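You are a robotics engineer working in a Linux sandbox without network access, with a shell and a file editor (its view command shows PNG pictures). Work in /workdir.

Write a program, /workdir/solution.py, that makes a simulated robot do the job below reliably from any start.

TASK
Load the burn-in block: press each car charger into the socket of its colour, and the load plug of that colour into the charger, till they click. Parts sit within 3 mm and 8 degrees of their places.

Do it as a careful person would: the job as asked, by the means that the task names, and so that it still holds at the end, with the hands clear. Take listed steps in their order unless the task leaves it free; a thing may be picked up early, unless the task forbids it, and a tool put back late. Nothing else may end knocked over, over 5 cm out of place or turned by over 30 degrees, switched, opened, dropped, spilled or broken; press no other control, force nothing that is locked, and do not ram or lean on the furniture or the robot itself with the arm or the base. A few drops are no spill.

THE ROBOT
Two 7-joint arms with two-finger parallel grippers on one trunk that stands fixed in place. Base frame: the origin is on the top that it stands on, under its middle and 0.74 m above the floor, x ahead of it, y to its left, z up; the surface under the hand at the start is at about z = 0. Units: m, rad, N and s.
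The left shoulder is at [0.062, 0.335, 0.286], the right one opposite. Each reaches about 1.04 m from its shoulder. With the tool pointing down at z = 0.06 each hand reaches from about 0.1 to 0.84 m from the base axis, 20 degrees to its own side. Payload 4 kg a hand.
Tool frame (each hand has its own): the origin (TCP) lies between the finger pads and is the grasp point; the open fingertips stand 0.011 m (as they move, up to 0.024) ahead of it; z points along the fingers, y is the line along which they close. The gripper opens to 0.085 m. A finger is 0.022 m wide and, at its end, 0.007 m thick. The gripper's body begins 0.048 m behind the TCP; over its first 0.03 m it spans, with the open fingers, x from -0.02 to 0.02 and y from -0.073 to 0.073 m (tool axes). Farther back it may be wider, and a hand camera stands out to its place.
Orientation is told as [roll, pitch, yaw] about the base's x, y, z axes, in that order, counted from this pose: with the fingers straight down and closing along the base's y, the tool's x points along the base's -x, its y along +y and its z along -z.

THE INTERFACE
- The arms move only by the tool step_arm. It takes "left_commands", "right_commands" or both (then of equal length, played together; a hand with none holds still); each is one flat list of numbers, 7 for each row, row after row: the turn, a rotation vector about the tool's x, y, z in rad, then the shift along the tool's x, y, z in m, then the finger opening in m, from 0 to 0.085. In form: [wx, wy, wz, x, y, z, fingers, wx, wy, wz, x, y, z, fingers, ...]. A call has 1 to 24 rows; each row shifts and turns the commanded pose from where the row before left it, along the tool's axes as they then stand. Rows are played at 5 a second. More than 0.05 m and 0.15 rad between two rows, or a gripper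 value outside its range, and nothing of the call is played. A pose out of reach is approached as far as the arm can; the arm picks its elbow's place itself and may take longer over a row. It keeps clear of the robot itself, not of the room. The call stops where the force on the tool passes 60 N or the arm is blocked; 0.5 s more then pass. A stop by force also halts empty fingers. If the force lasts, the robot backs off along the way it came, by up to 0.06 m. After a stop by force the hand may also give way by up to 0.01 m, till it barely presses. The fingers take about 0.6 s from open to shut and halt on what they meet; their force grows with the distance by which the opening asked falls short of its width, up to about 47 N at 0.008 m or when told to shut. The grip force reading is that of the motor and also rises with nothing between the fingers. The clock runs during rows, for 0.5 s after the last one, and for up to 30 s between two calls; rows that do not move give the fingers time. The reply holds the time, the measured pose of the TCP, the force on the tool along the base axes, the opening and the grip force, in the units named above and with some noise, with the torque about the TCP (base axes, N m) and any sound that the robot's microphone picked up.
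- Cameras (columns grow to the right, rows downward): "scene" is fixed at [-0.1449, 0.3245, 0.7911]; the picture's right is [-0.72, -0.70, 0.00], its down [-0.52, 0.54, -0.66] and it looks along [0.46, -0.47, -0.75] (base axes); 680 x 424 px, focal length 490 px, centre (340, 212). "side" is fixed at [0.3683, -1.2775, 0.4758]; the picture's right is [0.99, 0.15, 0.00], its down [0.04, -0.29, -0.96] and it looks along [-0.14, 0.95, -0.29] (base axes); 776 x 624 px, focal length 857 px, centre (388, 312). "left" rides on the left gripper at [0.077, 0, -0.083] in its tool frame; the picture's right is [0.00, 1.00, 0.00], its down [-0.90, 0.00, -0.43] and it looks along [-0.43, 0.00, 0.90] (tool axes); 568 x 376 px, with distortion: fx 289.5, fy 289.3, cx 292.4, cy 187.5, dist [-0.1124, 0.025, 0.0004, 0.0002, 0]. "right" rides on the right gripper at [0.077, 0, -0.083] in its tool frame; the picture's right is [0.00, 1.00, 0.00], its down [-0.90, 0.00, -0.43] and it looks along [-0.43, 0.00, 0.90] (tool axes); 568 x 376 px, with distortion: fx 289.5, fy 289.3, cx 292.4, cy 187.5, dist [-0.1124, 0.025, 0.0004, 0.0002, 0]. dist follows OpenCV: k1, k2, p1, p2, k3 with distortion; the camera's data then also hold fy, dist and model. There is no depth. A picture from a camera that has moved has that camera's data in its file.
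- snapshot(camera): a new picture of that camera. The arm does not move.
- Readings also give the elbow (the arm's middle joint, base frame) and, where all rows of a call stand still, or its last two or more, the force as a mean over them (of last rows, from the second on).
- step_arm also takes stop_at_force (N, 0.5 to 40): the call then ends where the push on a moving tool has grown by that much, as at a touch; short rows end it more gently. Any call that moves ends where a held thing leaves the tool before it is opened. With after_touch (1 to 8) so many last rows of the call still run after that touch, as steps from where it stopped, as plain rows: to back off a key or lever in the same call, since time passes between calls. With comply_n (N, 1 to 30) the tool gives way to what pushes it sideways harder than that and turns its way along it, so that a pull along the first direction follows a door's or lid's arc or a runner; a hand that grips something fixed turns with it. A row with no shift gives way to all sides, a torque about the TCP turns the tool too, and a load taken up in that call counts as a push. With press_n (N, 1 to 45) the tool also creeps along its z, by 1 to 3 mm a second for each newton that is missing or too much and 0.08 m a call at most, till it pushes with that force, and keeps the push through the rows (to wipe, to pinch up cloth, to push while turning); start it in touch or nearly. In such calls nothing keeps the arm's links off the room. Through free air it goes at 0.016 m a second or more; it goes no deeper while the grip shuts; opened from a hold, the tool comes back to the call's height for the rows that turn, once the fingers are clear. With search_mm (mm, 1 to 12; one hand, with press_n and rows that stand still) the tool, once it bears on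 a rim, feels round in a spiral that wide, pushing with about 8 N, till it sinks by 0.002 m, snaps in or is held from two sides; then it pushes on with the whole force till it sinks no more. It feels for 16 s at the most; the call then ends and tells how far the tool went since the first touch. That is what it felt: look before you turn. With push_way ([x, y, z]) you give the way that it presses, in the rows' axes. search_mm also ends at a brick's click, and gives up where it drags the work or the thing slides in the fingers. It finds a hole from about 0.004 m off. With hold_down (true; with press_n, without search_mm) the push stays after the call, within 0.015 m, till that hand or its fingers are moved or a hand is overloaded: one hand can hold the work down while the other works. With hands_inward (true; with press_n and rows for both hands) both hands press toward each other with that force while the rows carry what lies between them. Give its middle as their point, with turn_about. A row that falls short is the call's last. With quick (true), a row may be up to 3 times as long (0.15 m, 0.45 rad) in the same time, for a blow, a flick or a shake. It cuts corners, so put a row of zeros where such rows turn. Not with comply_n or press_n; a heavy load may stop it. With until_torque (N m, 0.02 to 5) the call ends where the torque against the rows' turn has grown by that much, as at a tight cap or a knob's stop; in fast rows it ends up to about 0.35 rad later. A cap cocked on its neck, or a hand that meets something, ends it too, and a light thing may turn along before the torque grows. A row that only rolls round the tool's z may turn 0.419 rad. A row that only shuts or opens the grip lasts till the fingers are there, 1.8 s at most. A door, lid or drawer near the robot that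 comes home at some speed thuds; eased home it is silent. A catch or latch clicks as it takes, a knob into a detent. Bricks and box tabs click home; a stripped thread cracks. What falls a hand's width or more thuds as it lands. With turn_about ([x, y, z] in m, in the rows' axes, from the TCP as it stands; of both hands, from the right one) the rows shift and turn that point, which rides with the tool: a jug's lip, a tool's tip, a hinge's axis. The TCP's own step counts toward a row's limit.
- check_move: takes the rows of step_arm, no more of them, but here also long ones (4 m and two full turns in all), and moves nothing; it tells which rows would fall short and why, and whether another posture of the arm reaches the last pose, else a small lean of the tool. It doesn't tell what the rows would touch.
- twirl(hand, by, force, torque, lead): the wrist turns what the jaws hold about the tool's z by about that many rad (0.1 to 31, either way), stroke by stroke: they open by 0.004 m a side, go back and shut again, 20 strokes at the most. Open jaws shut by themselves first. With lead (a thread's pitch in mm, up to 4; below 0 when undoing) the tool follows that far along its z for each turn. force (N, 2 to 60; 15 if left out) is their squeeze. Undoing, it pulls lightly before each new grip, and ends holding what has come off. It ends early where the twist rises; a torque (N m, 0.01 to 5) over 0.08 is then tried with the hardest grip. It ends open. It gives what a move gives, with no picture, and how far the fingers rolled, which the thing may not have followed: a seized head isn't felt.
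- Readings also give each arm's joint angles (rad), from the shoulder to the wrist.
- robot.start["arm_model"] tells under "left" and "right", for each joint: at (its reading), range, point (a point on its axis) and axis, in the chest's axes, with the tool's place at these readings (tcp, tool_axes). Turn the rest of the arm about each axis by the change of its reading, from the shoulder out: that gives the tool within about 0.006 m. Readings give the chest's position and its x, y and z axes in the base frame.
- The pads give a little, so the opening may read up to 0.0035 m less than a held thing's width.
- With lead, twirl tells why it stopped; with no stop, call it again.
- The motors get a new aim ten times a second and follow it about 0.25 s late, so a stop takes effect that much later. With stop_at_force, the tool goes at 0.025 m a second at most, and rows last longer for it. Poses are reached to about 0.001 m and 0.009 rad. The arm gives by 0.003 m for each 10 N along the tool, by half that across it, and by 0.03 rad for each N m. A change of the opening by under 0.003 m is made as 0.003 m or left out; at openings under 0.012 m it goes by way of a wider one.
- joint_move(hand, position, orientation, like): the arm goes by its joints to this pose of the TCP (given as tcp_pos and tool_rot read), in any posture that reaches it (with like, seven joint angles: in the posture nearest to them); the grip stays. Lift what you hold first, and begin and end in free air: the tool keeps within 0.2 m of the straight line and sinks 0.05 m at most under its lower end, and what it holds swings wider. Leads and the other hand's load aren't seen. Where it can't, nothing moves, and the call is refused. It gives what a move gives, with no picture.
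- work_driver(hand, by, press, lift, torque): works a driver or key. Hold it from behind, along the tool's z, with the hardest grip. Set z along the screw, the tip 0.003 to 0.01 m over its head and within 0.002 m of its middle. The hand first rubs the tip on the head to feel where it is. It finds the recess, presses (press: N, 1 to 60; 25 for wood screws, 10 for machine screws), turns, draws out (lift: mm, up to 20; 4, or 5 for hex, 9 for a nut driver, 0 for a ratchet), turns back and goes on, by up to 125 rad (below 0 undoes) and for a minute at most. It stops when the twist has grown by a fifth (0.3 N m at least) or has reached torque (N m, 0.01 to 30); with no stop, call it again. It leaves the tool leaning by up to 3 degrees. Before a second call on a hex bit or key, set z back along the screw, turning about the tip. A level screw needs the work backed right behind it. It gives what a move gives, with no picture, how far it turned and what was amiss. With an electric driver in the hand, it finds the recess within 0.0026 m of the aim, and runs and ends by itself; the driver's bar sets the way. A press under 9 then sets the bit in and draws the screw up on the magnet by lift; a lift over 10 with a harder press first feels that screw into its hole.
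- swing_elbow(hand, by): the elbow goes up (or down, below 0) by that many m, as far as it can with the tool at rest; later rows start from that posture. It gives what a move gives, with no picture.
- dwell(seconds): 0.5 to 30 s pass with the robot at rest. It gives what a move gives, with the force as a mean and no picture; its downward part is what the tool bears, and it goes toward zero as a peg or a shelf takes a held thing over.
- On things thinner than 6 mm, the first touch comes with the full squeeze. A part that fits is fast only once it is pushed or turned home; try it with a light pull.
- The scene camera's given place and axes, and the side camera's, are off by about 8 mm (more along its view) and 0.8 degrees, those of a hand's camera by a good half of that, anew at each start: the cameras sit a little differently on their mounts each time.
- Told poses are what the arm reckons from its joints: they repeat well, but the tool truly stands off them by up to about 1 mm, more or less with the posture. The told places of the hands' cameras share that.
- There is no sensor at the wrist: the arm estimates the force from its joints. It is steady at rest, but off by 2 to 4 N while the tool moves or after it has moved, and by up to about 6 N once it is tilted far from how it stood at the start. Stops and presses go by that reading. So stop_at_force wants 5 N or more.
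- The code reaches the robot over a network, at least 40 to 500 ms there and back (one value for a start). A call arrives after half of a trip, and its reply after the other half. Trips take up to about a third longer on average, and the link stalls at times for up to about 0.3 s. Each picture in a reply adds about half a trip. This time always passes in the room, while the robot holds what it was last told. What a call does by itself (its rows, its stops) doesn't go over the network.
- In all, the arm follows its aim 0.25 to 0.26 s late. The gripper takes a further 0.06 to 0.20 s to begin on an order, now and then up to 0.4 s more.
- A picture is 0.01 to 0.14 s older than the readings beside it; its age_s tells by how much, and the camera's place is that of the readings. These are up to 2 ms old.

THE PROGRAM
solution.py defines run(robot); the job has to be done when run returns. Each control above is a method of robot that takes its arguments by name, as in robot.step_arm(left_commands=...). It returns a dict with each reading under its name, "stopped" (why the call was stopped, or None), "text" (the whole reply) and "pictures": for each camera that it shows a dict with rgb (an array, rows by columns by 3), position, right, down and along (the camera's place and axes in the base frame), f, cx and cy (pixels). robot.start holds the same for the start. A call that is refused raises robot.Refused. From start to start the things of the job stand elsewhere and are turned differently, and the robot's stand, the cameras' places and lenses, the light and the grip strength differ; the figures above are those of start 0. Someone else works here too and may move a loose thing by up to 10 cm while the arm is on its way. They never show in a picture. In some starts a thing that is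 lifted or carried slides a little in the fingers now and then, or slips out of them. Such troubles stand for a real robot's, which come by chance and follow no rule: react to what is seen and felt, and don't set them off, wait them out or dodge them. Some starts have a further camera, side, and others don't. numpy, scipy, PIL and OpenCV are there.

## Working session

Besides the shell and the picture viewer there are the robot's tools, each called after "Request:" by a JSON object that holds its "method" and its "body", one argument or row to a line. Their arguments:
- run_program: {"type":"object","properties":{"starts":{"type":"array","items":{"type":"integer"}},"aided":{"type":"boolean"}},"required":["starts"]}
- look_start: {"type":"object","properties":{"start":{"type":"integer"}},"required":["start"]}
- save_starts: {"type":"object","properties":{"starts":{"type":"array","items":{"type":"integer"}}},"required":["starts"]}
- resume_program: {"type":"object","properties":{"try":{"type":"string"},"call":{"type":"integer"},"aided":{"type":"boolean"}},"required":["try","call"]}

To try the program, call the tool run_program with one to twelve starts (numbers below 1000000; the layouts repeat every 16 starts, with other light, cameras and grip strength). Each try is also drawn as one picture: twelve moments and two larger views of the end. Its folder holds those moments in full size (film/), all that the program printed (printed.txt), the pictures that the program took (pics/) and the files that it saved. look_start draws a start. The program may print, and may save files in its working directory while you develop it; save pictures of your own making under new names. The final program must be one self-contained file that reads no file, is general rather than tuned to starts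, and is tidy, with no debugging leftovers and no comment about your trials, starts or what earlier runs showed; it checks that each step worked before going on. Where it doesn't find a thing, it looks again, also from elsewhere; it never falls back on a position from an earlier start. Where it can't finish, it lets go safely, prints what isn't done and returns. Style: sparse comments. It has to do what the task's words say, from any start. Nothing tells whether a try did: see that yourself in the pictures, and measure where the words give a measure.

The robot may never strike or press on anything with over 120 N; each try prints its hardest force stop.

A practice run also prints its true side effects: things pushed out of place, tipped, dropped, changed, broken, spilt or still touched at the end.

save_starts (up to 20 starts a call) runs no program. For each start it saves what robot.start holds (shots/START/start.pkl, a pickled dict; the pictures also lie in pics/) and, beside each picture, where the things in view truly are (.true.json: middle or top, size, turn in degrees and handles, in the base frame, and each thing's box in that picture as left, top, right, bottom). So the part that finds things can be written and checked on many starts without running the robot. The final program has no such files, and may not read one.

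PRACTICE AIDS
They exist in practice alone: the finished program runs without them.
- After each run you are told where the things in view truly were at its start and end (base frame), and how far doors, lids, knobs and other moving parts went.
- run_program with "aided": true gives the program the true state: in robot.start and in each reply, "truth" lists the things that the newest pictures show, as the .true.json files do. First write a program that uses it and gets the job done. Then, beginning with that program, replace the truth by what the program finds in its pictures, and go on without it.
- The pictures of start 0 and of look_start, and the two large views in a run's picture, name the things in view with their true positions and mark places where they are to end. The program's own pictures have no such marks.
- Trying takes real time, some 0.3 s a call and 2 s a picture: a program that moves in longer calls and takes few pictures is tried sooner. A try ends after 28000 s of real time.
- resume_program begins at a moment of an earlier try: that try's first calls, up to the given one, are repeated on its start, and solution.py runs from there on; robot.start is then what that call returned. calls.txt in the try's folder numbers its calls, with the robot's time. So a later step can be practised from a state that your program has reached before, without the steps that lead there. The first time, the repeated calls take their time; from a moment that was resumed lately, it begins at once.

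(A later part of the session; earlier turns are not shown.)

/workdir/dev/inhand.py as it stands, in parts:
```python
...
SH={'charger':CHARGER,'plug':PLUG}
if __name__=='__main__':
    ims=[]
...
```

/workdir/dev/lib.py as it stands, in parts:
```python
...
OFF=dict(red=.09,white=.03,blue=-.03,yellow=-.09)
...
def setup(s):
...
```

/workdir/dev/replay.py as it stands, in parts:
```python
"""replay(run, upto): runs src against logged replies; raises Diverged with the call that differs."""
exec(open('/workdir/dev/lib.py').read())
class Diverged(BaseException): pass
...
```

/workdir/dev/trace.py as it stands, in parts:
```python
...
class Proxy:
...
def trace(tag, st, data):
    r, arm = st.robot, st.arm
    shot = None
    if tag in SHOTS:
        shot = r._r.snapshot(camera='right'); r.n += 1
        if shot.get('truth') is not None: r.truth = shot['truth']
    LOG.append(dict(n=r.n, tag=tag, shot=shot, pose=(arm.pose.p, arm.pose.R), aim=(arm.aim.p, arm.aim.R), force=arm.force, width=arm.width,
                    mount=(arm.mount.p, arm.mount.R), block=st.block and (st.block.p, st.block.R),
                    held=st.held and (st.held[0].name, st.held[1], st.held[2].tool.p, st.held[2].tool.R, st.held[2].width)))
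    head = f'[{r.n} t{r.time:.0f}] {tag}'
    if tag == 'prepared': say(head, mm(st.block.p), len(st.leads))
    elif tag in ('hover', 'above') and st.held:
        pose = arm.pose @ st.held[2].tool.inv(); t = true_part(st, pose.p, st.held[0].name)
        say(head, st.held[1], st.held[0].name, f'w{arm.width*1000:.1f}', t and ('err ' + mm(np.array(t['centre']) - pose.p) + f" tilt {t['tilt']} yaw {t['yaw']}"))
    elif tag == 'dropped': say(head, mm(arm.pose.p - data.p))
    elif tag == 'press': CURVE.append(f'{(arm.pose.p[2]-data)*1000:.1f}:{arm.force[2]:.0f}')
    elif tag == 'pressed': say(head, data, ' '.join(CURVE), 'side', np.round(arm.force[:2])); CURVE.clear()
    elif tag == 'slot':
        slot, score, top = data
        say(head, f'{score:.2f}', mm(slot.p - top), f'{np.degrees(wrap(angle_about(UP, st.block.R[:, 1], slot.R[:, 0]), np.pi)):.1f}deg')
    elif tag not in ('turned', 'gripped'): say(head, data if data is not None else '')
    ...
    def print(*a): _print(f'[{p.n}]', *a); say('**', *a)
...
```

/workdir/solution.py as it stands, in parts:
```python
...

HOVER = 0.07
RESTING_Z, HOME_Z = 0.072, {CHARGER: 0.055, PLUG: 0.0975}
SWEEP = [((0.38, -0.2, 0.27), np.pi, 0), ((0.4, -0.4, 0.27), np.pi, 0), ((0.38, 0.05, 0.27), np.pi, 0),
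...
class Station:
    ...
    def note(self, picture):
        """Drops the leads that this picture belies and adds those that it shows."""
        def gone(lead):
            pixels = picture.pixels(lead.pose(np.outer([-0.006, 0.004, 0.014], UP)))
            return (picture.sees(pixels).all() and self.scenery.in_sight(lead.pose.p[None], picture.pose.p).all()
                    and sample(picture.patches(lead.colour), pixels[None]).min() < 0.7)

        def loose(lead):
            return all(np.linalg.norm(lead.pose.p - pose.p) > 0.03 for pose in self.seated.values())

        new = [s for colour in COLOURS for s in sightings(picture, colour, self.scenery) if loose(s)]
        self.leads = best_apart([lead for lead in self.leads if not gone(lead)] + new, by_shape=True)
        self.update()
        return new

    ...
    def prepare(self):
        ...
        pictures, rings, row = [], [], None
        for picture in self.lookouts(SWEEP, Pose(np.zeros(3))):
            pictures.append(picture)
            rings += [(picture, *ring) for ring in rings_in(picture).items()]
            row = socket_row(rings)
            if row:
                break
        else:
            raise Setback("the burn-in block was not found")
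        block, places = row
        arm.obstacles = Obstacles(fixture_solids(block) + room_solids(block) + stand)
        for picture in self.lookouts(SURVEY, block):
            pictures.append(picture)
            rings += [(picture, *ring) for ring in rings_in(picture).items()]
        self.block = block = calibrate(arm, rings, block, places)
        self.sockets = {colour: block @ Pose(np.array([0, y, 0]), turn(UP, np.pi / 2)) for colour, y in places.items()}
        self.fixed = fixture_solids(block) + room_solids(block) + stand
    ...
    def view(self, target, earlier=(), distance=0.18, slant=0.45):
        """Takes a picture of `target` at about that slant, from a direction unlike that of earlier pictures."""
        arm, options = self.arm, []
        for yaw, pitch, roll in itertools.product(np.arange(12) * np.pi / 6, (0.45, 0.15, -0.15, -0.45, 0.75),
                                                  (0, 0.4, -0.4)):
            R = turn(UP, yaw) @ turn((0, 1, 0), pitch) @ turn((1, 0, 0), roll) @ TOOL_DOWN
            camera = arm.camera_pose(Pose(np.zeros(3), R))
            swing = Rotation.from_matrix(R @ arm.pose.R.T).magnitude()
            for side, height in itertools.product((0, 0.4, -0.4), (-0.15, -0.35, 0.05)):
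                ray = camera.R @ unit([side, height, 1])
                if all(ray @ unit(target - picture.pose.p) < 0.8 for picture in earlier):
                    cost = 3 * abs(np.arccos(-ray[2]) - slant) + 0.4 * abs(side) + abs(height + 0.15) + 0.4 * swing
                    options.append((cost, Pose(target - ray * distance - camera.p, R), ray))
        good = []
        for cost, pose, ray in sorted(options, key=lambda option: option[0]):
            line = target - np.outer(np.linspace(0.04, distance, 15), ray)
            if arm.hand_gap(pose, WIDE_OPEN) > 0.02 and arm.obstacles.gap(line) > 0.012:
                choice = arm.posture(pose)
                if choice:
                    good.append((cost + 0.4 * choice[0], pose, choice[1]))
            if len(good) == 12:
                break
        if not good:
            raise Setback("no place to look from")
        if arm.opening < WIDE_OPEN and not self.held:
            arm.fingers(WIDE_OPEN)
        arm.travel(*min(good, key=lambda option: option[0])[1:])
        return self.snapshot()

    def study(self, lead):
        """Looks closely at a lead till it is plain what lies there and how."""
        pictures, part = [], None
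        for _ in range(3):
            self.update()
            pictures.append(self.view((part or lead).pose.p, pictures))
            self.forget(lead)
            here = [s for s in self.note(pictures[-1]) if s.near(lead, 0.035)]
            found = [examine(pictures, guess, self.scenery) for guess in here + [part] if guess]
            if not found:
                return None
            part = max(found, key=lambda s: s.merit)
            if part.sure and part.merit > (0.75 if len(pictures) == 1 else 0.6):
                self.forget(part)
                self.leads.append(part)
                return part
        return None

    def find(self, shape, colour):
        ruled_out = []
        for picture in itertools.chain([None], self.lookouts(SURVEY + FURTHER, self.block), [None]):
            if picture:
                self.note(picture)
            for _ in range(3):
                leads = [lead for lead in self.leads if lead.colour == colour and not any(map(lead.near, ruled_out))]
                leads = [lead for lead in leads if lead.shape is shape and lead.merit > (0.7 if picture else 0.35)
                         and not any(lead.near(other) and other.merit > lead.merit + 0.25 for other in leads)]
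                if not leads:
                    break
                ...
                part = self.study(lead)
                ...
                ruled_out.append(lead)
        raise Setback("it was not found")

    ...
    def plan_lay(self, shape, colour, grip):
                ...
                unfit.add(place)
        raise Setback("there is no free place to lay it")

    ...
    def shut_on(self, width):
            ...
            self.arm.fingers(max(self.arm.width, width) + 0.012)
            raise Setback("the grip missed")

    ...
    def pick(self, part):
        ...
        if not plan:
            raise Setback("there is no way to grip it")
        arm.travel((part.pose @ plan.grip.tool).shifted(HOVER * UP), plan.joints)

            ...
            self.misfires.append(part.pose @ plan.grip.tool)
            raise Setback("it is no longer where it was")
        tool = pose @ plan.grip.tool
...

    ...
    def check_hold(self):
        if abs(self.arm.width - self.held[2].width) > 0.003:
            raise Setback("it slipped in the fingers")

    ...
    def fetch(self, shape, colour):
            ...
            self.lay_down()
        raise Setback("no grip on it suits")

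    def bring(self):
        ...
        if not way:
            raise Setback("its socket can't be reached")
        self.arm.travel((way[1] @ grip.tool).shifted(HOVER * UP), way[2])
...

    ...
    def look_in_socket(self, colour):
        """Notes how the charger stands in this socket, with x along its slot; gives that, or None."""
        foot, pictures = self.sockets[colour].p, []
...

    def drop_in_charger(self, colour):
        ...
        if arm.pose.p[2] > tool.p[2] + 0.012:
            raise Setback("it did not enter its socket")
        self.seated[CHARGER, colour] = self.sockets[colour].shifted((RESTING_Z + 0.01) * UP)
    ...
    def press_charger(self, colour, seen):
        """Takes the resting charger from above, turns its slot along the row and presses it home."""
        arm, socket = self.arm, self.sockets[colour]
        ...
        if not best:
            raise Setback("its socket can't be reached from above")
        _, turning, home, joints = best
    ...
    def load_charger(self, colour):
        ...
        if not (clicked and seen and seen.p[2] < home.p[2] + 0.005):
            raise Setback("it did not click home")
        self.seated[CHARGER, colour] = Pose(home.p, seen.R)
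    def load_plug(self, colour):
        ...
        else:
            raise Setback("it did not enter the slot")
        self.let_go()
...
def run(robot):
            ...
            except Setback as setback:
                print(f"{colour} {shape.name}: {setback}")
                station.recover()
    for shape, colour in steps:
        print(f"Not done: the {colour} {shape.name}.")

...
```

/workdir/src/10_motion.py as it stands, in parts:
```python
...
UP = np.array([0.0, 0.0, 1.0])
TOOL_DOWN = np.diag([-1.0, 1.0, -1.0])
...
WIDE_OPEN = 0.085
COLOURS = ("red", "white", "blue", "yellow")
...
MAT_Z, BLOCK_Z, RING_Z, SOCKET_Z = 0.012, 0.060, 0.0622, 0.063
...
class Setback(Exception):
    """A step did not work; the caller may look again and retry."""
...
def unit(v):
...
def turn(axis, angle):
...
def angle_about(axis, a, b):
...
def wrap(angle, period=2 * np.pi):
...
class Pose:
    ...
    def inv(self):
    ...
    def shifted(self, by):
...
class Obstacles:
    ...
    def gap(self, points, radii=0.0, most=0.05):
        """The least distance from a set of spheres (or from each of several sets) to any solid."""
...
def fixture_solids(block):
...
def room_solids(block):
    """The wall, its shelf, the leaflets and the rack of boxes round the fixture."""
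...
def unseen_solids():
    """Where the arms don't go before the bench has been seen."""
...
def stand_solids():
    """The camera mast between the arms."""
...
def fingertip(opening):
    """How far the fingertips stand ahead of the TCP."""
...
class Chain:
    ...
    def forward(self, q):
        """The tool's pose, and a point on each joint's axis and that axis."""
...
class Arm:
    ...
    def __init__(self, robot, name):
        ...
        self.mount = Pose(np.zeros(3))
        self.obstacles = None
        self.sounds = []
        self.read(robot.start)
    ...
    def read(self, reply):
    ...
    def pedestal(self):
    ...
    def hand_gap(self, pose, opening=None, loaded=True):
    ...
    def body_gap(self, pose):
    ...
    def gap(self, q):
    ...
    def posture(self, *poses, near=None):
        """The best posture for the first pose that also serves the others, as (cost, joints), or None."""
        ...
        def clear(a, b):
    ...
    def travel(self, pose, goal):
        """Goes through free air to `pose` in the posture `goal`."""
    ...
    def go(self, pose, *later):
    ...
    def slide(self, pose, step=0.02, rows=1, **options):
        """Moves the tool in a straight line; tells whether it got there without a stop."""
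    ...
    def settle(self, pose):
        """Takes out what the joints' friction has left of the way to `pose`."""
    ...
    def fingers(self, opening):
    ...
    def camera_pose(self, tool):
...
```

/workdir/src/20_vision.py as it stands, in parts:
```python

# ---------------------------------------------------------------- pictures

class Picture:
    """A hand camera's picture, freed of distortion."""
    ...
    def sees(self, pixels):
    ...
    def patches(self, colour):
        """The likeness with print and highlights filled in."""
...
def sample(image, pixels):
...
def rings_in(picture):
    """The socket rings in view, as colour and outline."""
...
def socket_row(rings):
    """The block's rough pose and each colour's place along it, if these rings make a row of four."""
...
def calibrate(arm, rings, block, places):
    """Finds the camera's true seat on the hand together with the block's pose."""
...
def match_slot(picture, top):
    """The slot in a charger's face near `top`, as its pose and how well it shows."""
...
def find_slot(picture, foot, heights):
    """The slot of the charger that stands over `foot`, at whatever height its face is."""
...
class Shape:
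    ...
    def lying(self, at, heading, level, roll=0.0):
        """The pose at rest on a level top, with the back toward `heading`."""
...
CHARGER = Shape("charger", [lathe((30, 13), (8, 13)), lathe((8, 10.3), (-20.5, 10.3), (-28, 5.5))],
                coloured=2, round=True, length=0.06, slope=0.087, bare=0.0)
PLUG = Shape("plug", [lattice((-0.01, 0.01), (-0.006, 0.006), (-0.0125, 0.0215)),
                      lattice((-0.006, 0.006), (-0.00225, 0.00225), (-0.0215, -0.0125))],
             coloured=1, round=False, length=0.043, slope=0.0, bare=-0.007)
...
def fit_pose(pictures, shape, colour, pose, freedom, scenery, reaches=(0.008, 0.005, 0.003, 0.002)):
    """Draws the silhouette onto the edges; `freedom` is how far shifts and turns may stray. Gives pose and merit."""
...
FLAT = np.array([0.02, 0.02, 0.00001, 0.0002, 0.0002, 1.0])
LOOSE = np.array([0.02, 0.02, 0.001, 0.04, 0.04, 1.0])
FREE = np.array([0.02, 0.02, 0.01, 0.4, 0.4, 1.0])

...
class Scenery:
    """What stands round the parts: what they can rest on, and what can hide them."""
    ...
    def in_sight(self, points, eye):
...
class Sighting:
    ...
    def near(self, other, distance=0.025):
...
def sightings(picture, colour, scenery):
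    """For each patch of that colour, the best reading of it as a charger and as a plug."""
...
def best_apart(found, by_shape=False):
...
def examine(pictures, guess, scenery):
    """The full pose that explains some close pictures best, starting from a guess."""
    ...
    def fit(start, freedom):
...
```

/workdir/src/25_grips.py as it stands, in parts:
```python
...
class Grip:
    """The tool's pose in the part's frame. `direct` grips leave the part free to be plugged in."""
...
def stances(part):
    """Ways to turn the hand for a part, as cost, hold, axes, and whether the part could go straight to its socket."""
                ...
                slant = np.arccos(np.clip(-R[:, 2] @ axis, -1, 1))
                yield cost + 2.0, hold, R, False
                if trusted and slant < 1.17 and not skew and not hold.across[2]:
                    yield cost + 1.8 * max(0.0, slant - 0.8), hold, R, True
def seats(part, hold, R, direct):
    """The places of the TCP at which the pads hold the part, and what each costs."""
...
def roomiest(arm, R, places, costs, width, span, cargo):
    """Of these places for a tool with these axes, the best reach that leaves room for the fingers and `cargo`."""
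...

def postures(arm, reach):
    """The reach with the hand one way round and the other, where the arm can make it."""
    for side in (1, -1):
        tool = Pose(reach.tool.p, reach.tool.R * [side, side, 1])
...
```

```bash
cd /workdir && python3 - <<'EOF'
p='src/25_grips.py'; s=open(p).read()
s=s.replace('''                yield cost + 2.0, hold, R, False
''','''                if abs(np.cos(slant)) < 0.93:
                    yield cost + 2.0, hold, R, False
''')
s=s.replace('''def postures(arm, reach):
    """The reach with the hand one way round and the other, where the arm can make it."""
    for side in (1, -1):''','''def postures(arm, reach, sides=(1, -1)):
    """The reach with the hand one way round and the other, where the arm can make it."""
    for side in sides:''')
s=s.replace('''LEANS = ''','''HOVER = 0.07
LEANS = ''')
open(p,'w').write(s)
EOF
cat > src/30_task.py <<'EOF'


# ---------------------------------------------------------------- the work station

RESTING_Z, HOME_Z = 0.072, {CHARGER: 0.055, PLUG: 0.0975}
PARKED = {"left": ((0.12, 0.72, 0.27), 0.5, 0), "right": ((0.15, -0.7, 0.27), np.pi, 0)}
SWEEP = [((0.38, -0.2, 0.27), np.pi, 0), ((0.4, -0.4, 0.27), np.pi, 0), ((0.38, 0.05, 0.27), np.pi, 0),
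         ((0.35, -0.1, 0.27), 0, 0.4), ((0.35, -0.35, 0.27), 0, 0.4), ((0.38, 0.25, 0.27), np.pi, 0)]
SURVEY = [((0.08, -0.22, 0.2), np.pi, -0.1), ((0.02, 0, 0.2), np.pi, -0.2), ((0.06, 0.2, 0.2), np.pi, 0.1),
          ((0.05, 0, 0.16), np.pi / 2, 0.3), ((0.03, -0.2, 0.2), 0, 0.5), ((0.02, 0, 0.2), 0, 0.5),
          ((0, 0.22, 0.2), 0, 0.5)]
FURTHER = [((0.14, 0.15, 0.24), np.pi, 0.3), ((0.14, -0.15, 0.24), np.pi, 0.3), ((-0.02, 0.15, 0.22), np.pi, -0.2),
           ((-0.02, 0.3, 0.24), np.pi, -0.1), ((-0.02, -0.3, 0.22), np.pi, -0.3), ((0.05, 0, 0.16), -np.pi / 2, 0.3)]


def tool_at(position, yaw, pitch):
    return Pose(np.array(position, float), turn(UP, yaw) @ turn((0, 1, 0), pitch) @ TOOL_DOWN)


def spun(angle):
    return Pose(np.zeros(3), turn(UP, angle))


@dataclass
class Held:
    shape: Shape
    colour: str
    grip: Grip


class Station:
    """What is known of the bench, and how to learn more of it."""

    def __init__(self, robot):
        self.robot = robot
        self.right, self.left = Arm(robot, "right"), Arm(robot, "left")
        self.arm = self.right
        self.block = self.scenery = self.held = self.lost_at = None
        self.leads, self.misfires = [], []
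        self.fixed, self.sockets, self.seated = {}, {}, {}
        self.clicked = set()

    def update(self, without=None):
        """Gives the arms their obstacles: the room, the other arm when parked, and all parts but one."""
        parts = []
        for lead in best_apart(self.leads) + [Sighting(*key, pose, 1.0) for key, pose in self.seated.items()]:
            if lead.merit > 0.55 and not (without and lead.near(without, 0.03)):
                parts += lead.shape.solids(lead.pose)
        for arm, solids in self.fixed.items():
            arm.obstacles = Obstacles(solids + parts)

    def snapshot(self):
        return Picture(self.robot.snapshot(camera=self.arm.name)["pictures"][self.arm.name], self.arm)

    def note(self, picture):
        """Drops the leads that this picture belies and adds those that it shows."""
        def gone(lead):
            pixels = picture.pixels(lead.pose(np.outer([-0.006, 0.004, 0.014], UP)))
            return (picture.sees(pixels).all() and self.scenery.in_sight(lead.pose.p[None], picture.pose.p).all()
                    and sample(picture.patches(lead.colour), pixels[None]).min() < 0.5)

        def loose(lead):
            return not any(colour == lead.colour and np.linalg.norm(lead.pose.p - pose.p) < 0.03
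                           for (_, colour), pose in self.seated.items())

        new = [s for colour in COLOURS for s in sightings(picture, colour, self.scenery) if loose(s)]
        self.leads = best_apart([lead for lead in self.leads if not gone(lead)] + new, by_shape=True)
        self.update()
        return new

    def forget(self, part):
        self.leads = [lead for lead in self.leads if not lead.near(part, 0.03)]

    def lookouts(self, places, origin):
        for place in places:
            with contextlib.suppress(Setback):
                self.arm.go(origin @ tool_at(*place))
                yield self.snapshot()

    def prepare(self):
        """Parks the left arm, finds the block, calibrates the camera on it and notes where the parts lie."""
        right, left = self.right, self.left
        stand = stand_solids() + [right.pedestal(), left.pedestal()]
        for arm in (right, left):
            arm.slide(Pose(np.array([min(arm.pose.p[0], 0.42), arm.pose.p[1], 0.26]), arm.pose.R), step=0.04)
        left.obstacles = Obstacles(unseen_solids() + stand + right.solids(right.q))
        left.go(tool_at(*PARKED["left"]))
        left.parked = left.q
        right.obstacles = Obstacles(unseen_solids() + stand + left.solids(left.parked))
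        right.parked = right.posture(tool_at(*PARKED["right"]))[1]

        pictures, rings = [], []
        for picture in self.lookouts(SWEEP, Pose(np.zeros(3))):
            pictures.append(picture)
            rings += [(picture, *ring) for ring in rings_in(picture).items()]
            if socket_row(rings):
                break
        else:
            raise Setback("the burn-in block was not found")
        block, places = socket_row(rings)
        right.obstacles = Obstacles(fixture_solids(block) + room_solids(block) + stand + left.solids(left.parked))
        for picture in self.lookouts(SURVEY, block):
            pictures.append(picture)
            rings += [(picture, *ring) for ring in rings_in(picture).items()]
        self.block = block = calibrate(right, rings, block, places)
        self.sockets = {colour: block @ Pose(np.array([0, y, 0])) @ spun(np.pi / 2) for colour, y in places.items()}
        self.scenery = Scenery(block, room_solids(block) + stand)
        for arm, other in ((right, left), (left, right)):
            self.fixed[arm] = fixture_solids(block) + room_solids(block) + stand + other.solids(other.parked)
        for picture in pictures:
            self.note(picture)

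    def work_with(self, arm):
        """Parks the arm that has been at work, unless it is this one."""
        if arm is not self.arm:
            self.arm.travel(self.arm.chain.forward(self.arm.parked)[0], self.arm.parked)
            self.arm = arm

    def view(self, target, earlier=(), distance=0.18, slant=0.5):
        """Takes a picture of `target` at about that slant, from a direction unlike that of earlier pictures."""
        self.work_with(self.right)
        arm, options = self.arm, []
        for yaw, pitch, roll in itertools.product(np.arange(12) * np.pi / 6, (0.45, 0.15, -0.15, -0.45, 0.75),
                                                  (0, 0.4, -0.4)):
            R = turn(UP, yaw) @ turn((0, 1, 0), pitch) @ turn((1, 0, 0), roll) @ TOOL_DOWN
            camera = arm.camera_pose(Pose(np.zeros(3), R))
            swing = Rotation.from_matrix(R @ arm.pose.R.T).magnitude()
            for side, height in itertools.product((0, 0.4, -0.4), (-0.15, -0.35, 0.05)):
                ray = camera.R @ unit([side, height, 1])
                cost = 3 * abs(np.arccos(-ray[2]) - slant) + 0.4 * abs(side) + abs(height + 0.15) + 0.4 * swing
                cost += sum(30 * max(0.0, ray @ unit(target - picture.pose.p) - 0.8) for picture in earlier)
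                options += [(cost + 15 * further, Pose(target - ray * (distance + further) - camera.p, R), ray)
                            for further in (0.0, 0.08)]
        good = []
        for cost, pose, ray in sorted(options, key=lambda option: option[0]):
            line = target - np.outer(np.linspace(0.04, distance, 15), ray)
            choice = arm.obstacles.gap(line) > 0.01 and arm.hand_gap(pose, WIDE_OPEN) > 0.02 and arm.posture(pose)
            if choice:
                good.append((cost + 0.4 * choice[0], pose, choice[1]))
            if len(good) == 12:
                break
        if not good:
            raise Setback("there is no place to look from")
        arm.travel(*min(good, key=lambda option: option[0])[1:])
        if arm.opening < WIDE_OPEN:
            arm.fingers(WIDE_OPEN)
        return self.snapshot()

    def study(self, lead):
        """Looks closely at a lead till it is plain what lies there and how."""
        pictures, part = [], None
        self.forget(lead)
        for slant in (0.5, 0.6, 0.7):
            self.leads.append(part or lead)
            self.update()
            pictures.append(self.view((part or lead).pose.p, pictures, slant=slant))
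            self.forget(part or lead)
            here = [s for s in self.note(pictures[-1]) if s.near(lead, 0.035)]
            found = [examine(views, guess, self.scenery) for guess in here + [part or lead]
                     for views in ([pictures] if len(pictures) < 3 else [pictures[1:], pictures[::2]])]
            part = max(found, key=lambda s: s.merit)
            trace("study", self, (part, len(pictures)))
            if part.sure and part.merit > (0.75 if len(pictures) == 1 else 0.6):
                self.forget(part)
                self.leads.append(part)
                return part
            if part.merit < 0.35:
                part = None
                if len(pictures) > 1 and not here:
                    break
        return None

    def search(self):
        """Pictures in which a missing part may show: first of where it was last, then of the whole bench."""
        if self.lost_at is not None:
            spot, self.lost_at = np.append(self.lost_at[:2], 0.03), None
            with contextlib.suppress(Setback):
                yield self.view(spot, distance=0.27, slant=0.35)
        self.work_with(self.right)
        yield from self.lookouts(SURVEY + FURTHER, self.block)

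    def find(self, shape, colour):
        ruled_out = []
        for picture in itertools.chain([None], self.search(), [None]):
            if picture:
                self.note(picture)
            least = 0.65 if picture else 0.35 if ruled_out or self.lost_at is None else 0.75
            for _ in range(4):
                leads = [lead for lead in self.leads if lead.colour == colour and not any(map(lead.near, ruled_out))]
                leads = [lead for lead in leads if lead.shape is shape and lead.merit > least
                         and not any(lead.near(other) and other.merit > lead.merit + 0.25 for other in leads)]
                if not leads:
                    break
                lead = max(leads, key=lambda s: s.merit)
                with contextlib.suppress(Setback):
                    part = self.study(lead)
                    if part and part.shape is shape:
                        self.lost_at = None
                        return part
                ruled_out.append(lead)
        raise Setback("it was not found")

    def home(self, shape, colour):
        return self.sockets[colour].shifted(HOME_Z[shape] * UP)

    def look_at_charger(self, colour):
        """Notes how the charger stands in this socket, with x along its slot; gives that, or None."""
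        foot, pictures = self.sockets[colour].p, []
        self.seated.setdefault((CHARGER, colour), self.home(CHARGER, colour).shifted(0.025 * UP))
        self.update()
        for _ in range(2):
            pictures.append(self.view(foot + 0.095 * UP, pictures, distance=0.15))
            slot, score = find_slot(pictures[-1], foot, (0.085, 0.097, 0.109))
            trace("slot", self, (slot, score, foot))
            if score > 0.7 and np.linalg.norm((slot.p - foot)[:2]) < 0.0035:
                self.seated[CHARGER, colour] = Pose(foot + (slot.p[2] - foot[2] - 0.03) * UP, slot.R)
                break
        else:
            del self.seated[CHARGER, colour]
        self.update()
        return self.seated.get((CHARGER, colour))

    def look_at_plug(self, colour):
        """Notes how the plug stands in this charger; gives that, or None."""
        home, pictures = self.home(PLUG, colour), []
        self.seated[PLUG, colour] = home.shifted(0.005 * UP)
        self.update()
        for _ in range(2):
            pictures.append(self.view(home.p + 0.015 * UP, pictures, distance=0.16, slant=0.8))
            pose, merit = max((fit_pose(pictures, PLUG, colour, home.shifted(z * UP), STANDING, self.scenery)
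                               for z in (0.0, 0.006)), key=lambda fit: fit[1])
            trace("plug", self, (pose, merit, home))
            if merit > 0.45 and -0.004 < pose.p[2] - home.p[2] < 0.011:
                self.seated[PLUG, colour] = pose
                break
        else:
            del self.seated[PLUG, colour]
        self.update()
        return self.seated.get((PLUG, colour))


class Planner(Station):
    """Chooses grips and places."""

    def ways_in(self, shape, colour, grip):
        """Poses of the part in its socket that this grip allows, each with the cost and joints of its approach."""
        arm, socket = self.right, self.sockets[colour]
        if shape is PLUG:
            slot = self.seated.get((CHARGER, colour), socket)
            skew = wrap(angle_about(UP, socket.R[:, 0], slot.R[:, 0]), np.pi)
            skew -= np.clip(skew / 2, -0.02, 0.02)
            home, yaws = self.home(PLUG, colour), (skew, skew + np.pi)
        else:
            home, yaws = socket.shifted(RESTING_Z * UP), np.arange(12) * np.pi / 6
        for yaw in yaws:
            tool = home @ spun(yaw) @ grip.tool
            if arm.hand_gap(tool, grip.width + 0.012, loaded=False) > 0.003 and arm.body_gap(tool) > 0.015:
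                choice = arm.posture(tool.shifted(HOVER * UP), tool, tool.shifted(-0.015 * UP))
                if choice:
                    yield choice[0] + 3 * abs(tool.R[:, 2] @ self.block.R[:, 1]), tool, choice[1]

    def plan_pick(self, arm, part, ceiling=np.inf, direct_only=False):
        """The best reach for a part that costs less than `ceiling`, with its grip; or None."""
        best = None
        for cost, hold, R, direct in sorted(stances(part), key=lambda stance: stance[0]):
            if cost + 0.4 > ceiling:
                break
            if arm is not self.right if direct else direct_only:
                continue
            span = hold.width if hold.shunned is None else np.ptp(part.shape.points[:, 0])
            found = roomiest(arm, R, *seats(part, hold, R, direct), hold.width, span, part.pose(part.shape.points))
            for reach in postures(arm, found) if found and cost + found.cost < ceiling else ():
                reach.cost += cost + sum(1.5 for tool in self.misfires if np.trace(tool.R.T @ reach.tool.R) > 2.8
                                         and np.linalg.norm(tool.p - reach.tool.p) < 0.02)
                grip = Grip(part.pose.inv() @ reach.tool, hold.width, direct)
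                if reach.cost < ceiling and (not direct or any(self.ways_in(part.shape, part.colour, grip))):
                    best, ceiling = (reach, grip), reach.cost
        return best

    def plan_lay(self):
        """A free place on the mat for the held part, if can be one from which it can go straight to its socket."""
        arm, shape, grip, options = self.arm, self.held.shape, self.held.grip, []
        others = [lead.pose.p for lead in self.leads if lead.merit > 0.55]
        rolls = np.arange(0, 2 * np.pi, np.pi / 18 if shape.round else np.pi / 2)
        for heading, roll in itertools.product(np.arange(12) * np.pi / 6, rolls):
            pose = shape.lying((0, 0), heading, 0.0, roll)
            tool = pose @ grip.tool
            if tool.R[2, 2] < -0.25 and abs(tool.R[2, 1]) < 0.4:
                awkward = 0.3 * Rotation.from_matrix(tool.R @ arm.pose.R.T).magnitude() + 3 * abs(tool.R[2, 1])
                awkward += tool.R[2, 2] + (0.0 if shape.round else abs(pose.R[2, 0]))
                for x, y in itertools.product((0.125, 0.16), np.arange(-0.15, 0.16, 0.05)):
                    at = self.block((x, y, MAT_Z))
                    crowding = max([0.0] + [0.11 - np.linalg.norm(at - p) for p in others])
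                    options.append((awkward + 40 * crowding + 2 * np.linalg.norm(at - arm.pose.p), pose.shifted(at)))
        unfit, fallback = set(), None
        for _, pose in sorted(options, key=lambda option: option[0]):
            place, points = tuple(np.round([*pose.p, *pose.R[:, 2]], 3)), pose(shape.points)
            if place in unfit or arm.obstacles.gap(points + 0.02 * UP) < 0.012:
                continue
            tool, drops = pose @ grip.tool, np.arange(0.0005, 0.009, 0.002)
            found = roomiest(arm, tool.R, tool.p + np.outer(drops, UP), 200 * drops, grip.width, grip.width, points)
            for reach in postures(arm, found, sides=(1,)) if found else ():
                laid = Sighting(shape, self.held.colour, pose, 1.0, flat=True)
                if self.plan_pick(self.right, laid, ceiling=2.2 + 0.05 * len(unfit), direct_only=True):
                    return reach, laid
                unfit.add(place)
                fallback = fallback or (reach, laid)
            if len(unfit) > 40:
                break
        if not fallback:
            raise Setback("there is no free place to lay it")
        return fallback

    def plan_from_above(self, standing, home, depth, width, spins):
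        """Tool poses that meet the back of a standing part, turn it by one of `spins` and press it home."""
        arm, options = self.right, []
        for yaw, lean, spin in itertools.product(np.arange(12) * np.pi / 6, (0, 0.25, -0.25, 0.5, -0.5), spins):
            R = tool_at((0, 0, 0), yaw, lean).R
            lowest = fingertip(width) * R[:, 2] - 0.011 * np.sign(R[2, 0].round(3)) * R[:, 0] * (1 if depth <= 0 else 0.7)
            tool = Pose(-depth * UP - (lowest if depth <= 0 else fingertip(width) * R[:, 2] * [1, 1, 0] + lowest * UP), R)
            options.append((2 * abs(lean) + abs(spin), tool, spin))
        best = None
        for cost, tool, spin in sorted(options, key=lambda option: option[0]):
            if best and cost > best[0]:
                break
            turning = [Pose(standing, home.R) @ spun(-spin * share) @ tool for share in (1, 0.66, 0.33, 0)]
            pressed = home @ tool
            if min(arm.hand_gap(pose, width + 0.014) for pose in turning + [pressed]) > 0.003:
                choice = arm.posture(turning[0].shifted(0.04 * UP), *turning, pressed.shifted(-0.012 * UP))
                if choice and (not best or cost + 0.3 * choice[0] < best[0]):
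                    best = cost + 0.3 * choice[0], turning, pressed, choice[1]
        if not best:
            raise Setback("its socket can't be reached from above")
        return best[1:]


class Loader(Planner):
    """Makes the moves."""

    def descend(self, tool, way=UP, force=10):
        """Comes in a straight line to `tool`, gently over the last stretch; tells whether it got there."""
        arm = self.arm
        if arm.slide(tool.shifted(0.025 * way), step=0.015, stop_at_force=15):
            arm.slide(tool, step=0.005, stop_at_force=force)
        return (arm.pose.p - tool.p) @ way < 0.0025

    def withdraw(self, way=UP):
        self.arm.slide(self.arm.aim.shifted(HOVER * way), step=0.015)

    def shut_on(self, tool, width, way=UP):
        arm = self.arm
        if self.descend(tool, way):
            arm.settle(tool)
            arm.fingers(0.0)
            if abs(arm.width - width) < 0.0035:
                return
            arm.fingers(max(arm.width, width) + 0.01)
        self.withdraw(way)
        raise Setback("the grip missed")

    def let_go(self, way=UP, spare=0.012):
        """Eases off, opens the fingers a little and takes the hand away."""
        arm = self.arm
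        arm.slide(arm.pose, rows=2)
        arm.fingers(arm.width + spare)
        self.held, arm.load = None, np.empty((0, 3))
        self.withdraw(way)
        self.update()

    def pick(self, part):
        self.update(without=part)
        arm, plan = self.right, self.plan_pick(self.right, part)
        helped = self.plan_pick(self.left, part, ceiling=plan[0].cost - 2.0 if plan else np.inf)
        if helped:
            arm, plan = self.left, helped
        if not plan:
            raise Setback("there is no way to grip it")
        reach, grip = plan
        trace("plan", self, (part, arm, reach, grip))
        self.update()
        self.work_with(arm)
        arm.travel(reach.hover, reach.joints)
        arm.fingers(reach.opening)
        self.misfires.append(reach.tool)

        picture = self.snapshot()
        pose, merit = fit_pose([picture], part.shape, part.colour, part.pose, FLAT, self.scenery)
        moved = np.abs(pose(part.shape.points) - part.pose(part.shape.points)).max()
        trace("check", self, (merit, moved))
        if moved > (0.006 if arm is self.right else 0.012) or 0 <= merit < 0.3:
            self.forget(part)
            self.lost_at = part.pose.p
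            if arm is self.right:
                self.note(picture)
            raise Setback("it is no longer where it was")
        if arm is self.left or merit < 0.55:
            pose = part.pose
        self.shut_on(pose @ grip.tool, grip.width, reach.way)
        self.misfires.pop()

        # The pads have squared the part up and centred it between them.
        inside, planned = arm.pose.inv() @ pose, grip.tool.inv()
        in_hand = Pose(inside.p * [1, 0, 1] + planned.p * [0, 1, 0], planned.R)
        self.held = Held(part.shape, part.colour, Grip(in_hand.inv(), arm.width, grip.direct))
        arm.load = in_hand(part.shape.points)
        self.forget(part)
        self.update()
        trace("gripped", self, None)
        self.withdraw(reach.way)
        self.check_hold()

    def check_hold(self):
        if abs(self.arm.width - self.held.grip.width) > 0.003:
            raise Setback("it slipped in the fingers")

    def lay_down(self):
        reach, laid = self.plan_lay()
        self.arm.travel(reach.hover, reach.joints)
        self.descend(reach.tool, reach.way, force=7)
        self.leads.append(laid)
        self.lost_at = laid.pose.p
        self.let_go(reach.way, reach.opening - self.held.grip.width)

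    def fetch(self, shape, colour):
        """Brings the part over its socket, after laying it down for a better grip if need be.

        Gives the tool's pose for when the part is in."""
        for _ in range(3):
            self.pick(self.find(shape, colour))
            if self.held.grip.direct:
                break
            self.lay_down()
        else:
            raise Setback("no grip on it suits")
        way = min(self.ways_in(shape, colour, self.held.grip), key=lambda way: way[0], default=None)
        if not way:
            raise Setback("its socket can't be reached")
        _, tool, joints = way
        self.arm.travel(tool.shifted(HOVER * UP), joints)
        self.check_hold()
        trace("hover", self, None)
        return tool

    def press(self, key, home_z, limit=54):
        """Pushes straight down, giving way sideways, till the part clicks or resists with `limit`."""
        arm, idle = self.arm, self.arm.force * [1, 1, 0]
        arm.sounds.clear()
        while not arm.sounds and arm.force[2] < limit - 3 and arm.pose.p[2] > home_z - 0.007:
            sideways = (arm.force - idle) * [1, 1, 0]
            step = 0.0001 * (sideways - sideways.clip(-3, 3)) - min(0.003, 0.00025 * (limit - arm.force[2])) * UP
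            if not arm.slide(arm.aim.shifted(step), rows=2) or arm.aim.p[2] < home_z - 0.03:
                break
            trace("press", self, home_z)
        if any("snap" in sound or "click" in sound for sound in arm.sounds):
            self.clicked.add(key)
        trace("pressed", self, key in self.clicked)

    def push_home(self, shape, colour):
        """Presses a part that stands in its place with the tips of the shut fingers."""
        arm, standing, back = self.arm, self.seated[shape, colour], shape.length / 2 * UP
        self.update(without=Sighting(shape, colour, standing, 1.0))
        turning, pressed, joints = self.plan_from_above(standing.p + back, self.home(shape, colour).shifted(back),
                                                        0.0, 0.0, [0.0])
        self.update()
        arm.travel(turning[0].shifted(0.04 * UP), joints)
        arm.fingers(0.0)
        self.descend(turning[0].shifted(0.003 * UP))
        self.press((shape, colour), pressed.p[2])
        arm.slide(arm.pose.shifted(HOVER * UP), step=0.015)

    def drop_in_charger(self, colour):
        tool = self.fetch(CHARGER, colour)
        arm = self.arm
        arm.slide(tool.shifted(0.036 * UP), step=0.015, stop_at_force=12)
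        arm.settle(tool.shifted(0.036 * UP))
        arm.slide(arm.aim.shifted(-0.038 * UP), step=0.005, stop_at_force=12)
        trace("dropped", self, tool)
        self.check_hold()
        if arm.pose.p[2] > tool.p[2] + 0.012:
            raise Setback("it did not enter its socket")
        self.let_go()

    def turn_and_press_charger(self, colour):
        """Takes the resting charger from above, turns its slot along the row and presses it home."""
        arm, seen, home = self.arm, self.seated[CHARGER, colour], self.home(CHARGER, colour)
        back, twist = 0.03 * UP, wrap(angle_about(UP, seen.R[:, 0], home.R[:, 0]), np.pi)
        self.update(without=Sighting(CHARGER, colour, seen, 1.0))
        turning, pressed, joints = self.plan_from_above(seen.p + back, home.shifted(back), 0.014, 0.026,
                                                        [twist, twist - np.copysign(np.pi, twist)])
        self.update()
        arm.travel(turning[0].shifted(0.04 * UP), joints)
        arm.fingers(0.04)
        self.shut_on(turning[0], 0.026)
        for tool in turning[1:]:
            arm.slide(tool)
        slot, score = match_slot(self.snapshot(), seen.p + back)
        twist = wrap(angle_about(UP, slot.R[:, 0], home.R[:, 0]), np.pi)
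        trace("turned", self, (score, twist))
        if score > 0.7 and abs(twist) > 0.1:
            self.let_go()
            raise Setback("it did not turn with the fingers")
        self.press((CHARGER, colour), pressed.p[2])
        self.let_go()

    def push_in_plug(self, colour):
        tool = self.fetch(PLUG, colour)
        arm, across = self.arm, self.sockets[colour].R[:, 1]
        for miss, limit in ((0.0, 38), (0.0025, 38), (-0.0025, 38), (0.0, 54)):
            above = tool.shifted(0.013 * UP + miss * across)
            arm.slide(above, step=0.015, stop_at_force=15)
            arm.settle(above)
            trace("above", self, above)
            self.press((PLUG, colour), tool.p[2], limit)
            self.check_hold()
            if (PLUG, colour) in self.clicked or arm.pose.p[2] < tool.p[2] + 0.002:
                self.let_go()
                return
            arm.slide(arm.pose.shifted((above.p[2] - arm.pose.p[2]) * UP))
        raise Setback("it did not enter the slot")

    def is_home(self, shape, colour):
        slack = 0.004 if (shape, colour) in self.clicked else 0.001
        return self.seated[shape, colour].p[2] < self.home(shape, colour).p[2] + slack

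    def load(self, shape, colour, again):
        """Puts one part in its place and sees that it is home."""
        look, put_in = ((self.look_at_charger, self.drop_in_charger) if shape is CHARGER
                        else (self.look_at_plug, self.push_in_plug))
        key = shape, colour
        if not (again and look(colour)):
            put_in(colour)
            if not look(colour):
                raise Setback("it is not in its place")
        if shape is CHARGER and key not in self.clicked:
            self.turn_and_press_charger(colour)
            if not look(colour):
                raise Setback("it is not in its place")
        if not (key in self.clicked and self.is_home(*key)):
            self.push_home(*key)
            if not (look(colour) and self.is_home(*key)):
                raise Setback("it did not click home")
        self.seated[key] = Pose(self.home(*key).p, self.seated[key].R)
        self.lost_at = None

    def recover(self):
        """Leaves the hand empty and in free air."""
        arm = self.arm
        arm.slide(arm.pose, rows=2)
        if self.held and arm.width < 0.006:
            self.held, arm.load, self.lost_at = None, np.empty((0, 3)), arm.pose.p
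        self.update()
        if arm.hand_gap(arm.pose) < 0.015:
            self.withdraw()
        if self.held:
            self.lay_down()


def run(robot):
    loader = Loader(robot)
    steps, tried = [(shape, colour) for shape in (CHARGER, PLUG) for colour in COLOURS], []
    loader.prepare()
    trace("prepared", loader, None)
    for shape in (CHARGER, CHARGER, PLUG, PLUG, CHARGER, PLUG):
        for colour in COLOURS:
            for _ in range(3):
                if (shape, colour) not in steps or (shape is PLUG and (CHARGER, colour) in steps):
                    break
                try:
                    loader.load(shape, colour, (shape, colour) in tried)
                    steps.remove((shape, colour))
                except Setback as setback:
                    print(f"{colour} {shape.name}: {setback}")
                    loader.recover()
                tried.append((shape, colour))
    for shape, colour in steps:
        print(f"Not done: the {colour} {shape.name}.")
EOF
python3 - <<'EOF'
p='/workdir/src/20_vision.py'; s=open(p).read()
s=s.replace("FREE = np.array(","STANDING = np.array([0.0005, 0.0005, 0.01, 0.01, 0.01, 0.03])\nFREE = np.array(")
open(p,'w').write(s)
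p='/workdir/src/10_motion.py'; s=open(p).read()
s=s.replace("        self.obstacles = None\n","        self.obstacles = self.parked = None\n")
open(p,'w').write(s)
EOF
cat > dev/plan.py <<'EOF'
exec(open('/workdir/dev/lib.py').read())
import time
class R: pass
def trace(*a): pass
def station(s):
    cache=f'/tmp/station{s}.pkl'
    if not os.path.exists(cache):
        L,P,sc=setup(s); parts=[]
        for i in range(12,28,2):
            c=np.array(L[i]['tag']['centre'])
            S=[x for p in P[i:i+2] for col in COLOURS for x in sightings(p,col,sc) if np.linalg.norm(x.pose.p[:2]-c[:2])<0.025]
            e=max((examine(P[i:i+2],g,sc) for g in best_apart(S,True)),key=lambda x:x.merit)
            parts.append((e.shape.name,e.colour,e.pose.p,e.pose.R,e.merit,e.flat,e.sure,L[i]['tag']))
        pickle.dump((sc.block.p,sc.block.R,parts),open(cache,'wb'))
    bp,bR,raw=pickle.load(open(cache,'rb')); b=Pose(bp,bR); parts=[]
    for n,c,p,Rm,m,f,su,t in raw:
        e=Sighting(CHARGER if n=='charger' else PLUG,c,Pose(p,Rm),m,f,su); e.truth=t; parts.append(e)
    r=R(); r.start=pickle.load(open(f'/workdir/shots/{s}/start.pkl','rb'))
    st=Loader(r); stand=stand_solids()+[st.right.pedestal(),st.left.pedestal()]
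    for a in (st.left,st.right):
        a.obstacles=Obstacles(unseen_solids()); a.parked=a.posture(tool_at(*PARKED[a.name]))[1]
    st.left.q=st.left.parked; st.left.pose=tool_at(*PARKED['left'])
    st.block=b; st.scenery=Scenery(b,room_solids(b)+stand)
    st.sockets={c:b@Pose(np.array([0,y,0]),turn(UP,np.pi/2)) for c,y in OFF.items()}
    for a,o in ((st.right,st.left),(st.left,st.right)): st.fixed[a]=fixture_solids(b)+room_solids(b)+stand+o.solids(o.parked)
    st.leads=parts
    return st,parts
def describe(pl):
    if not pl: return 'NONE'
    r,g=pl
    return f"{'D' if g.direct else 's'} {r.cost:.1f} w{g.width*1000:.0f}+{(r.opening-g.width)*1000:.0f} lean{np.degrees(np.arccos(-r.tool.R[2,2])):.0f}{'^' if r.tool.R[2,0]>0 else 'v'}{'' if r.way[2]>.999 else ' slant'}"
if __name__=='__main__':
  for s in map(int,sys.argv[1:]):
    st,parts=station(s); out=[]
    for part in sorted(parts,key=lambda p:(p.shape is PLUG,COLOURS.index(p.colour))):
        t0=time.time(); st.update(without=part); pl=st.plan_pick(st.right,part); t1=time.time()
        txt=describe(pl); st.arm=st.right
        h=st.plan_pick(st.left,part,pl[0].cost-2 if pl else np.inf)
        if h: txt+=' LEFT '+describe(h); pl=h; st.arm=st.left
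        if pl:
            st.forget(part); st.update(); r,g=pl
            if not g.direct:
                st.arm.q=r.joints; st.arm.pose=r.hover; st.held=Held(part.shape,part.colour,g)
                try: st.plan_lay()
                except Setback as e: txt+=' NOLAY'
            st.seated[part.shape,part.colour]=st.home(part.shape,part.colour)
        out.append(f"{part.colour[0]}{part.shape.name[0]} {txt} [{time.time()-t0:.0f}s]")
    print(s,'|'.join(out),flush=True)
EOF
export OMP_NUM_THREADS=1; (python3 dev/plan.py 0 1 2 3 4 5 6 7 > /tmp/p1.txt 2>&1 &  python3 dev/plan.py 8 9 10 11 12 13 14 15 > /tmp/p2.txt 2>&1; wait); cat /tmp/p1.txt /tmp/p2.txt
```

```text
0 rc D 1.6 w26+16 lean25v [1s]|wc D 1.5 w26+16 lean25v [1s]|bc D 2.9 w26+11 lean37v [3s]|yc s 3.5 w60+16 lean5v [3s]|rp s 3.2 w20+16 lean36^ [3s]|wp D 1.4 w20+16 lean45v [0s]|bp s 2.4 w20+16 lean3v [1s]|yp D 1.3 w20+16 lean36v [0s]
1 rc D 1.2 w26+16 lean36v [0s]|wc s 3.0 w21+21 lean0v [3s]|bc s 2.5 w26+16 lean0v [2s]|yc s 3.8 w60+16 lean5v [7s]|rp D 1.3 w20+16 lean45v [0s]|wp s 3.4 w43+16 lean0v [4s]|bp D 1.7 w20+16 lean25^ [0s]|yp s 2.5 w20+16 lean25v [1s]
2 rc D 1.2 w26+16 lean36v [0s]|wc s 3.3 w26+16 lean25^ [4s]|bc D 0.8 w26+16 lean12^ [0s]|yc s 2.6 w26+16 lean0v [2s]|rp s 2.5 w20+16 lean7v [0s]|wp D 1.4 w20+16 lean36^ [0s]|bp s 2.1 w20+16 lean0v [1s]|yp s 2.7 w20+16 lean25v [2s]
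3 rc D 1.2 w26+16 lean36v [0s]|wc s 2.5 w26+16 lean0v [2s]|bc s 3.3 w26+16 lean12^ [3s]|yc D 1.4 w26+16 lean25v [0s]|rp s 3.9 w43+16 lean19v [7s]|wp D 3.4 w20+11 lean25v [5s]|bp s 2.4 w20+16 lean0v [1s]|yp s 3.3 w20+11 lean25^ [4s]
4 rc D 1.7 w26+16 lean25v [1s]|wc s 3.0 w26+16 lean10v [5s]|bc D 1.5 w26+16 lean25^ [1s]|yc s 2.8 w26+16 lean0v [4s]|rp D 3.0 w20+16 lean53^ slant [4s]|wp D 1.3 w20+16 lean36^ [0s]|bp D 1.3 w20+16 lean36^ [0s]|yp s 3.0 w20+11 lean12^ [3s]
5 rc D 1.2 w26+16 lean36v [0s]|wc D 1.7 w26+16 lean36^ [1s]|bc s 3.4 w60+16 lean5v [5s]|yc s 3.8 w60+16 lean5v [5s]|rp s 3.3 w20+16 lean27^ [4s]|wp D 1.4 w20+16 lean45v [0s]|bp D 1.5 w20+16 lean45v [0s]|yp s 3.3 w20+16 lean16^ [5s]
6 rc D 1.0 w26+16 lean36^ [0s]|wc D 1.4 w26+16 lean25v [1s]|bc NONE [21s]|yc s 3.1 w26+16 lean0v [3s]|rp s 2.9 w20+16 lean5^ [2s]|wp s 2.1 w20+16 lean0v [1s]|bp s 4.1 w43+16 lean0v [6s]|yp s 2.8 w20+16 lean3^ [1s]
7 rc D 1.2 w26+16 lean36^ [0s]|wc D 2.0 w26+11 lean27^ [2s]|bc s 2.7 w26+16 lean0v [4s]|yc s 6.1 w21+16 lean46^ slant [9s]|rp s 3.5 w20+16 lean13^ [6s]|wp s 3.3 w43+16 lean0v [4s]|bp s 4.0 w43+16 lean12v [5s]|yp s 5.1 w20+16 lean37^ LEFT s 3.0 w20+16 lean12v [11s]
8 rc D 1.3 w26+16 lean25v [1s]|wc D 1.9 w26+16 lean27^ [2s]|bc D 2.3 w26+16 lean32v [3s]|yc D 1.2 w26+16 lean36^ [0s]|rp D 3.2 w20+16 lean53^ slant [3s]|wp D 1.2 w20+16 lean45^ [0s]|bp s 3.9 w43+16 lean0v [11s]|yp s 3.9 w20+11 lean25v [8s]
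9 rc D 1.1 w26+16 lean36^ [0s]|wc s 3.3 w21+21 lean12v [2s]|bc s 3.4 w26+16 lean36v [3s]|yc D 1.6 w26+16 lean27v [1s]|rp s 2.2 w20+16 lean12v [2s]|wp D 1.2 w20+16 lean45v [0s]|bp D 1.6 w20+16 lean45v [0s]|yp D 1.7 w20+16 lean36v [0s]
10 rc D 1.3 w26+16 lean25v [0s]|wc s 3.6 w60+16 lean5v [6s]|bc D 1.8 w26+16 lean36^ [1s]|yc D 1.1 w26+16 lean36^ [0s]|rp s 6.8 w20+7 lean27^ LEFT s 4.6 w43+16 lean0v [21s]|wp D 1.7 w20+16 lean25v [0s]|bp D 1.6 w20+16 lean25v [0s]|yp D 1.7 w20+16 lean25v [1s]
11 rc D 1.4 w26+16 lean25^ [0s]|wc D 3.1 w26+16 lean27v [2s]|bc s 3.2 w26+16 lean36v [3s]|yc s 4.3 w60+16 lean25v [5s]|rp D 1.2 w20+16 lean45v [0s]|wp D 1.6 w20+16 lean25v [1s]|bp s 2.6 w20+16 lean4v [0s]|yp s 2.8 w20+16 lean36v [2s]
12 rc D 1.4 w26+16 lean25v [1s]|wc D 1.2 w26+16 lean36v [0s]|bc D 3.1 w26+16 lean27v [1s]|yc s 3.1 w26+16 lean25v [2s]|rp s 2.9 w20+16 lean12^ [1s]|wp D 1.5 w20+16 lean25v [0s]|bp D 1.1 w20+16 lean45^ [0s]|yp D 1.2 w20+16 lean45^ [0s]
13 rc D 1.2 w26+16 lean36^ [0s]|wc s 3.0 w26+16 lean25v [2s]|bc s 4.2 w60+16 lean10v [11s]|yc D 2.3 w26+16 lean27^ [1s]|rp s 2.6 w20+16 lean25v [1s]|wp D 1.6 w20+16 lean36^ [0s]|bp s 2.1 w20+16 lean0v [1s]|yp s 4.4 w43+16 lean36v [8s]
14 rc D 1.8 w26+16 lean27^ [1s]|wc s 4.0 w26+16 lean16v [5s]|bc s 2.9 w26+16 lean36v [2s]|yc D 1.6 w26+16 lean37v [1s]|rp D 1.3 w20+16 lean45v [0s]|wp D 1.3 w20+16 lean36v [0s]|bp D 1.2 w20+16 lean45v [0s]|yp s 2.5 w20+16 lean12v [2s]
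15 rc s 3.6 w26+16 lean0v [8s]|wc s 2.9 w26+16 lean10v [4s]|bc D 1.4 w26+16 lean25v [1s]|yc D 1.3 w26+16 lean25v [0s]|rp s 3.9 w43+16 lean12^ [7s]|wp D 1.1 w20+16 lean45^ [0s]|bp D 2.0 w20+16 lean25v [0s]|yp s 2.6 w20+16 lean2v [4s]
```

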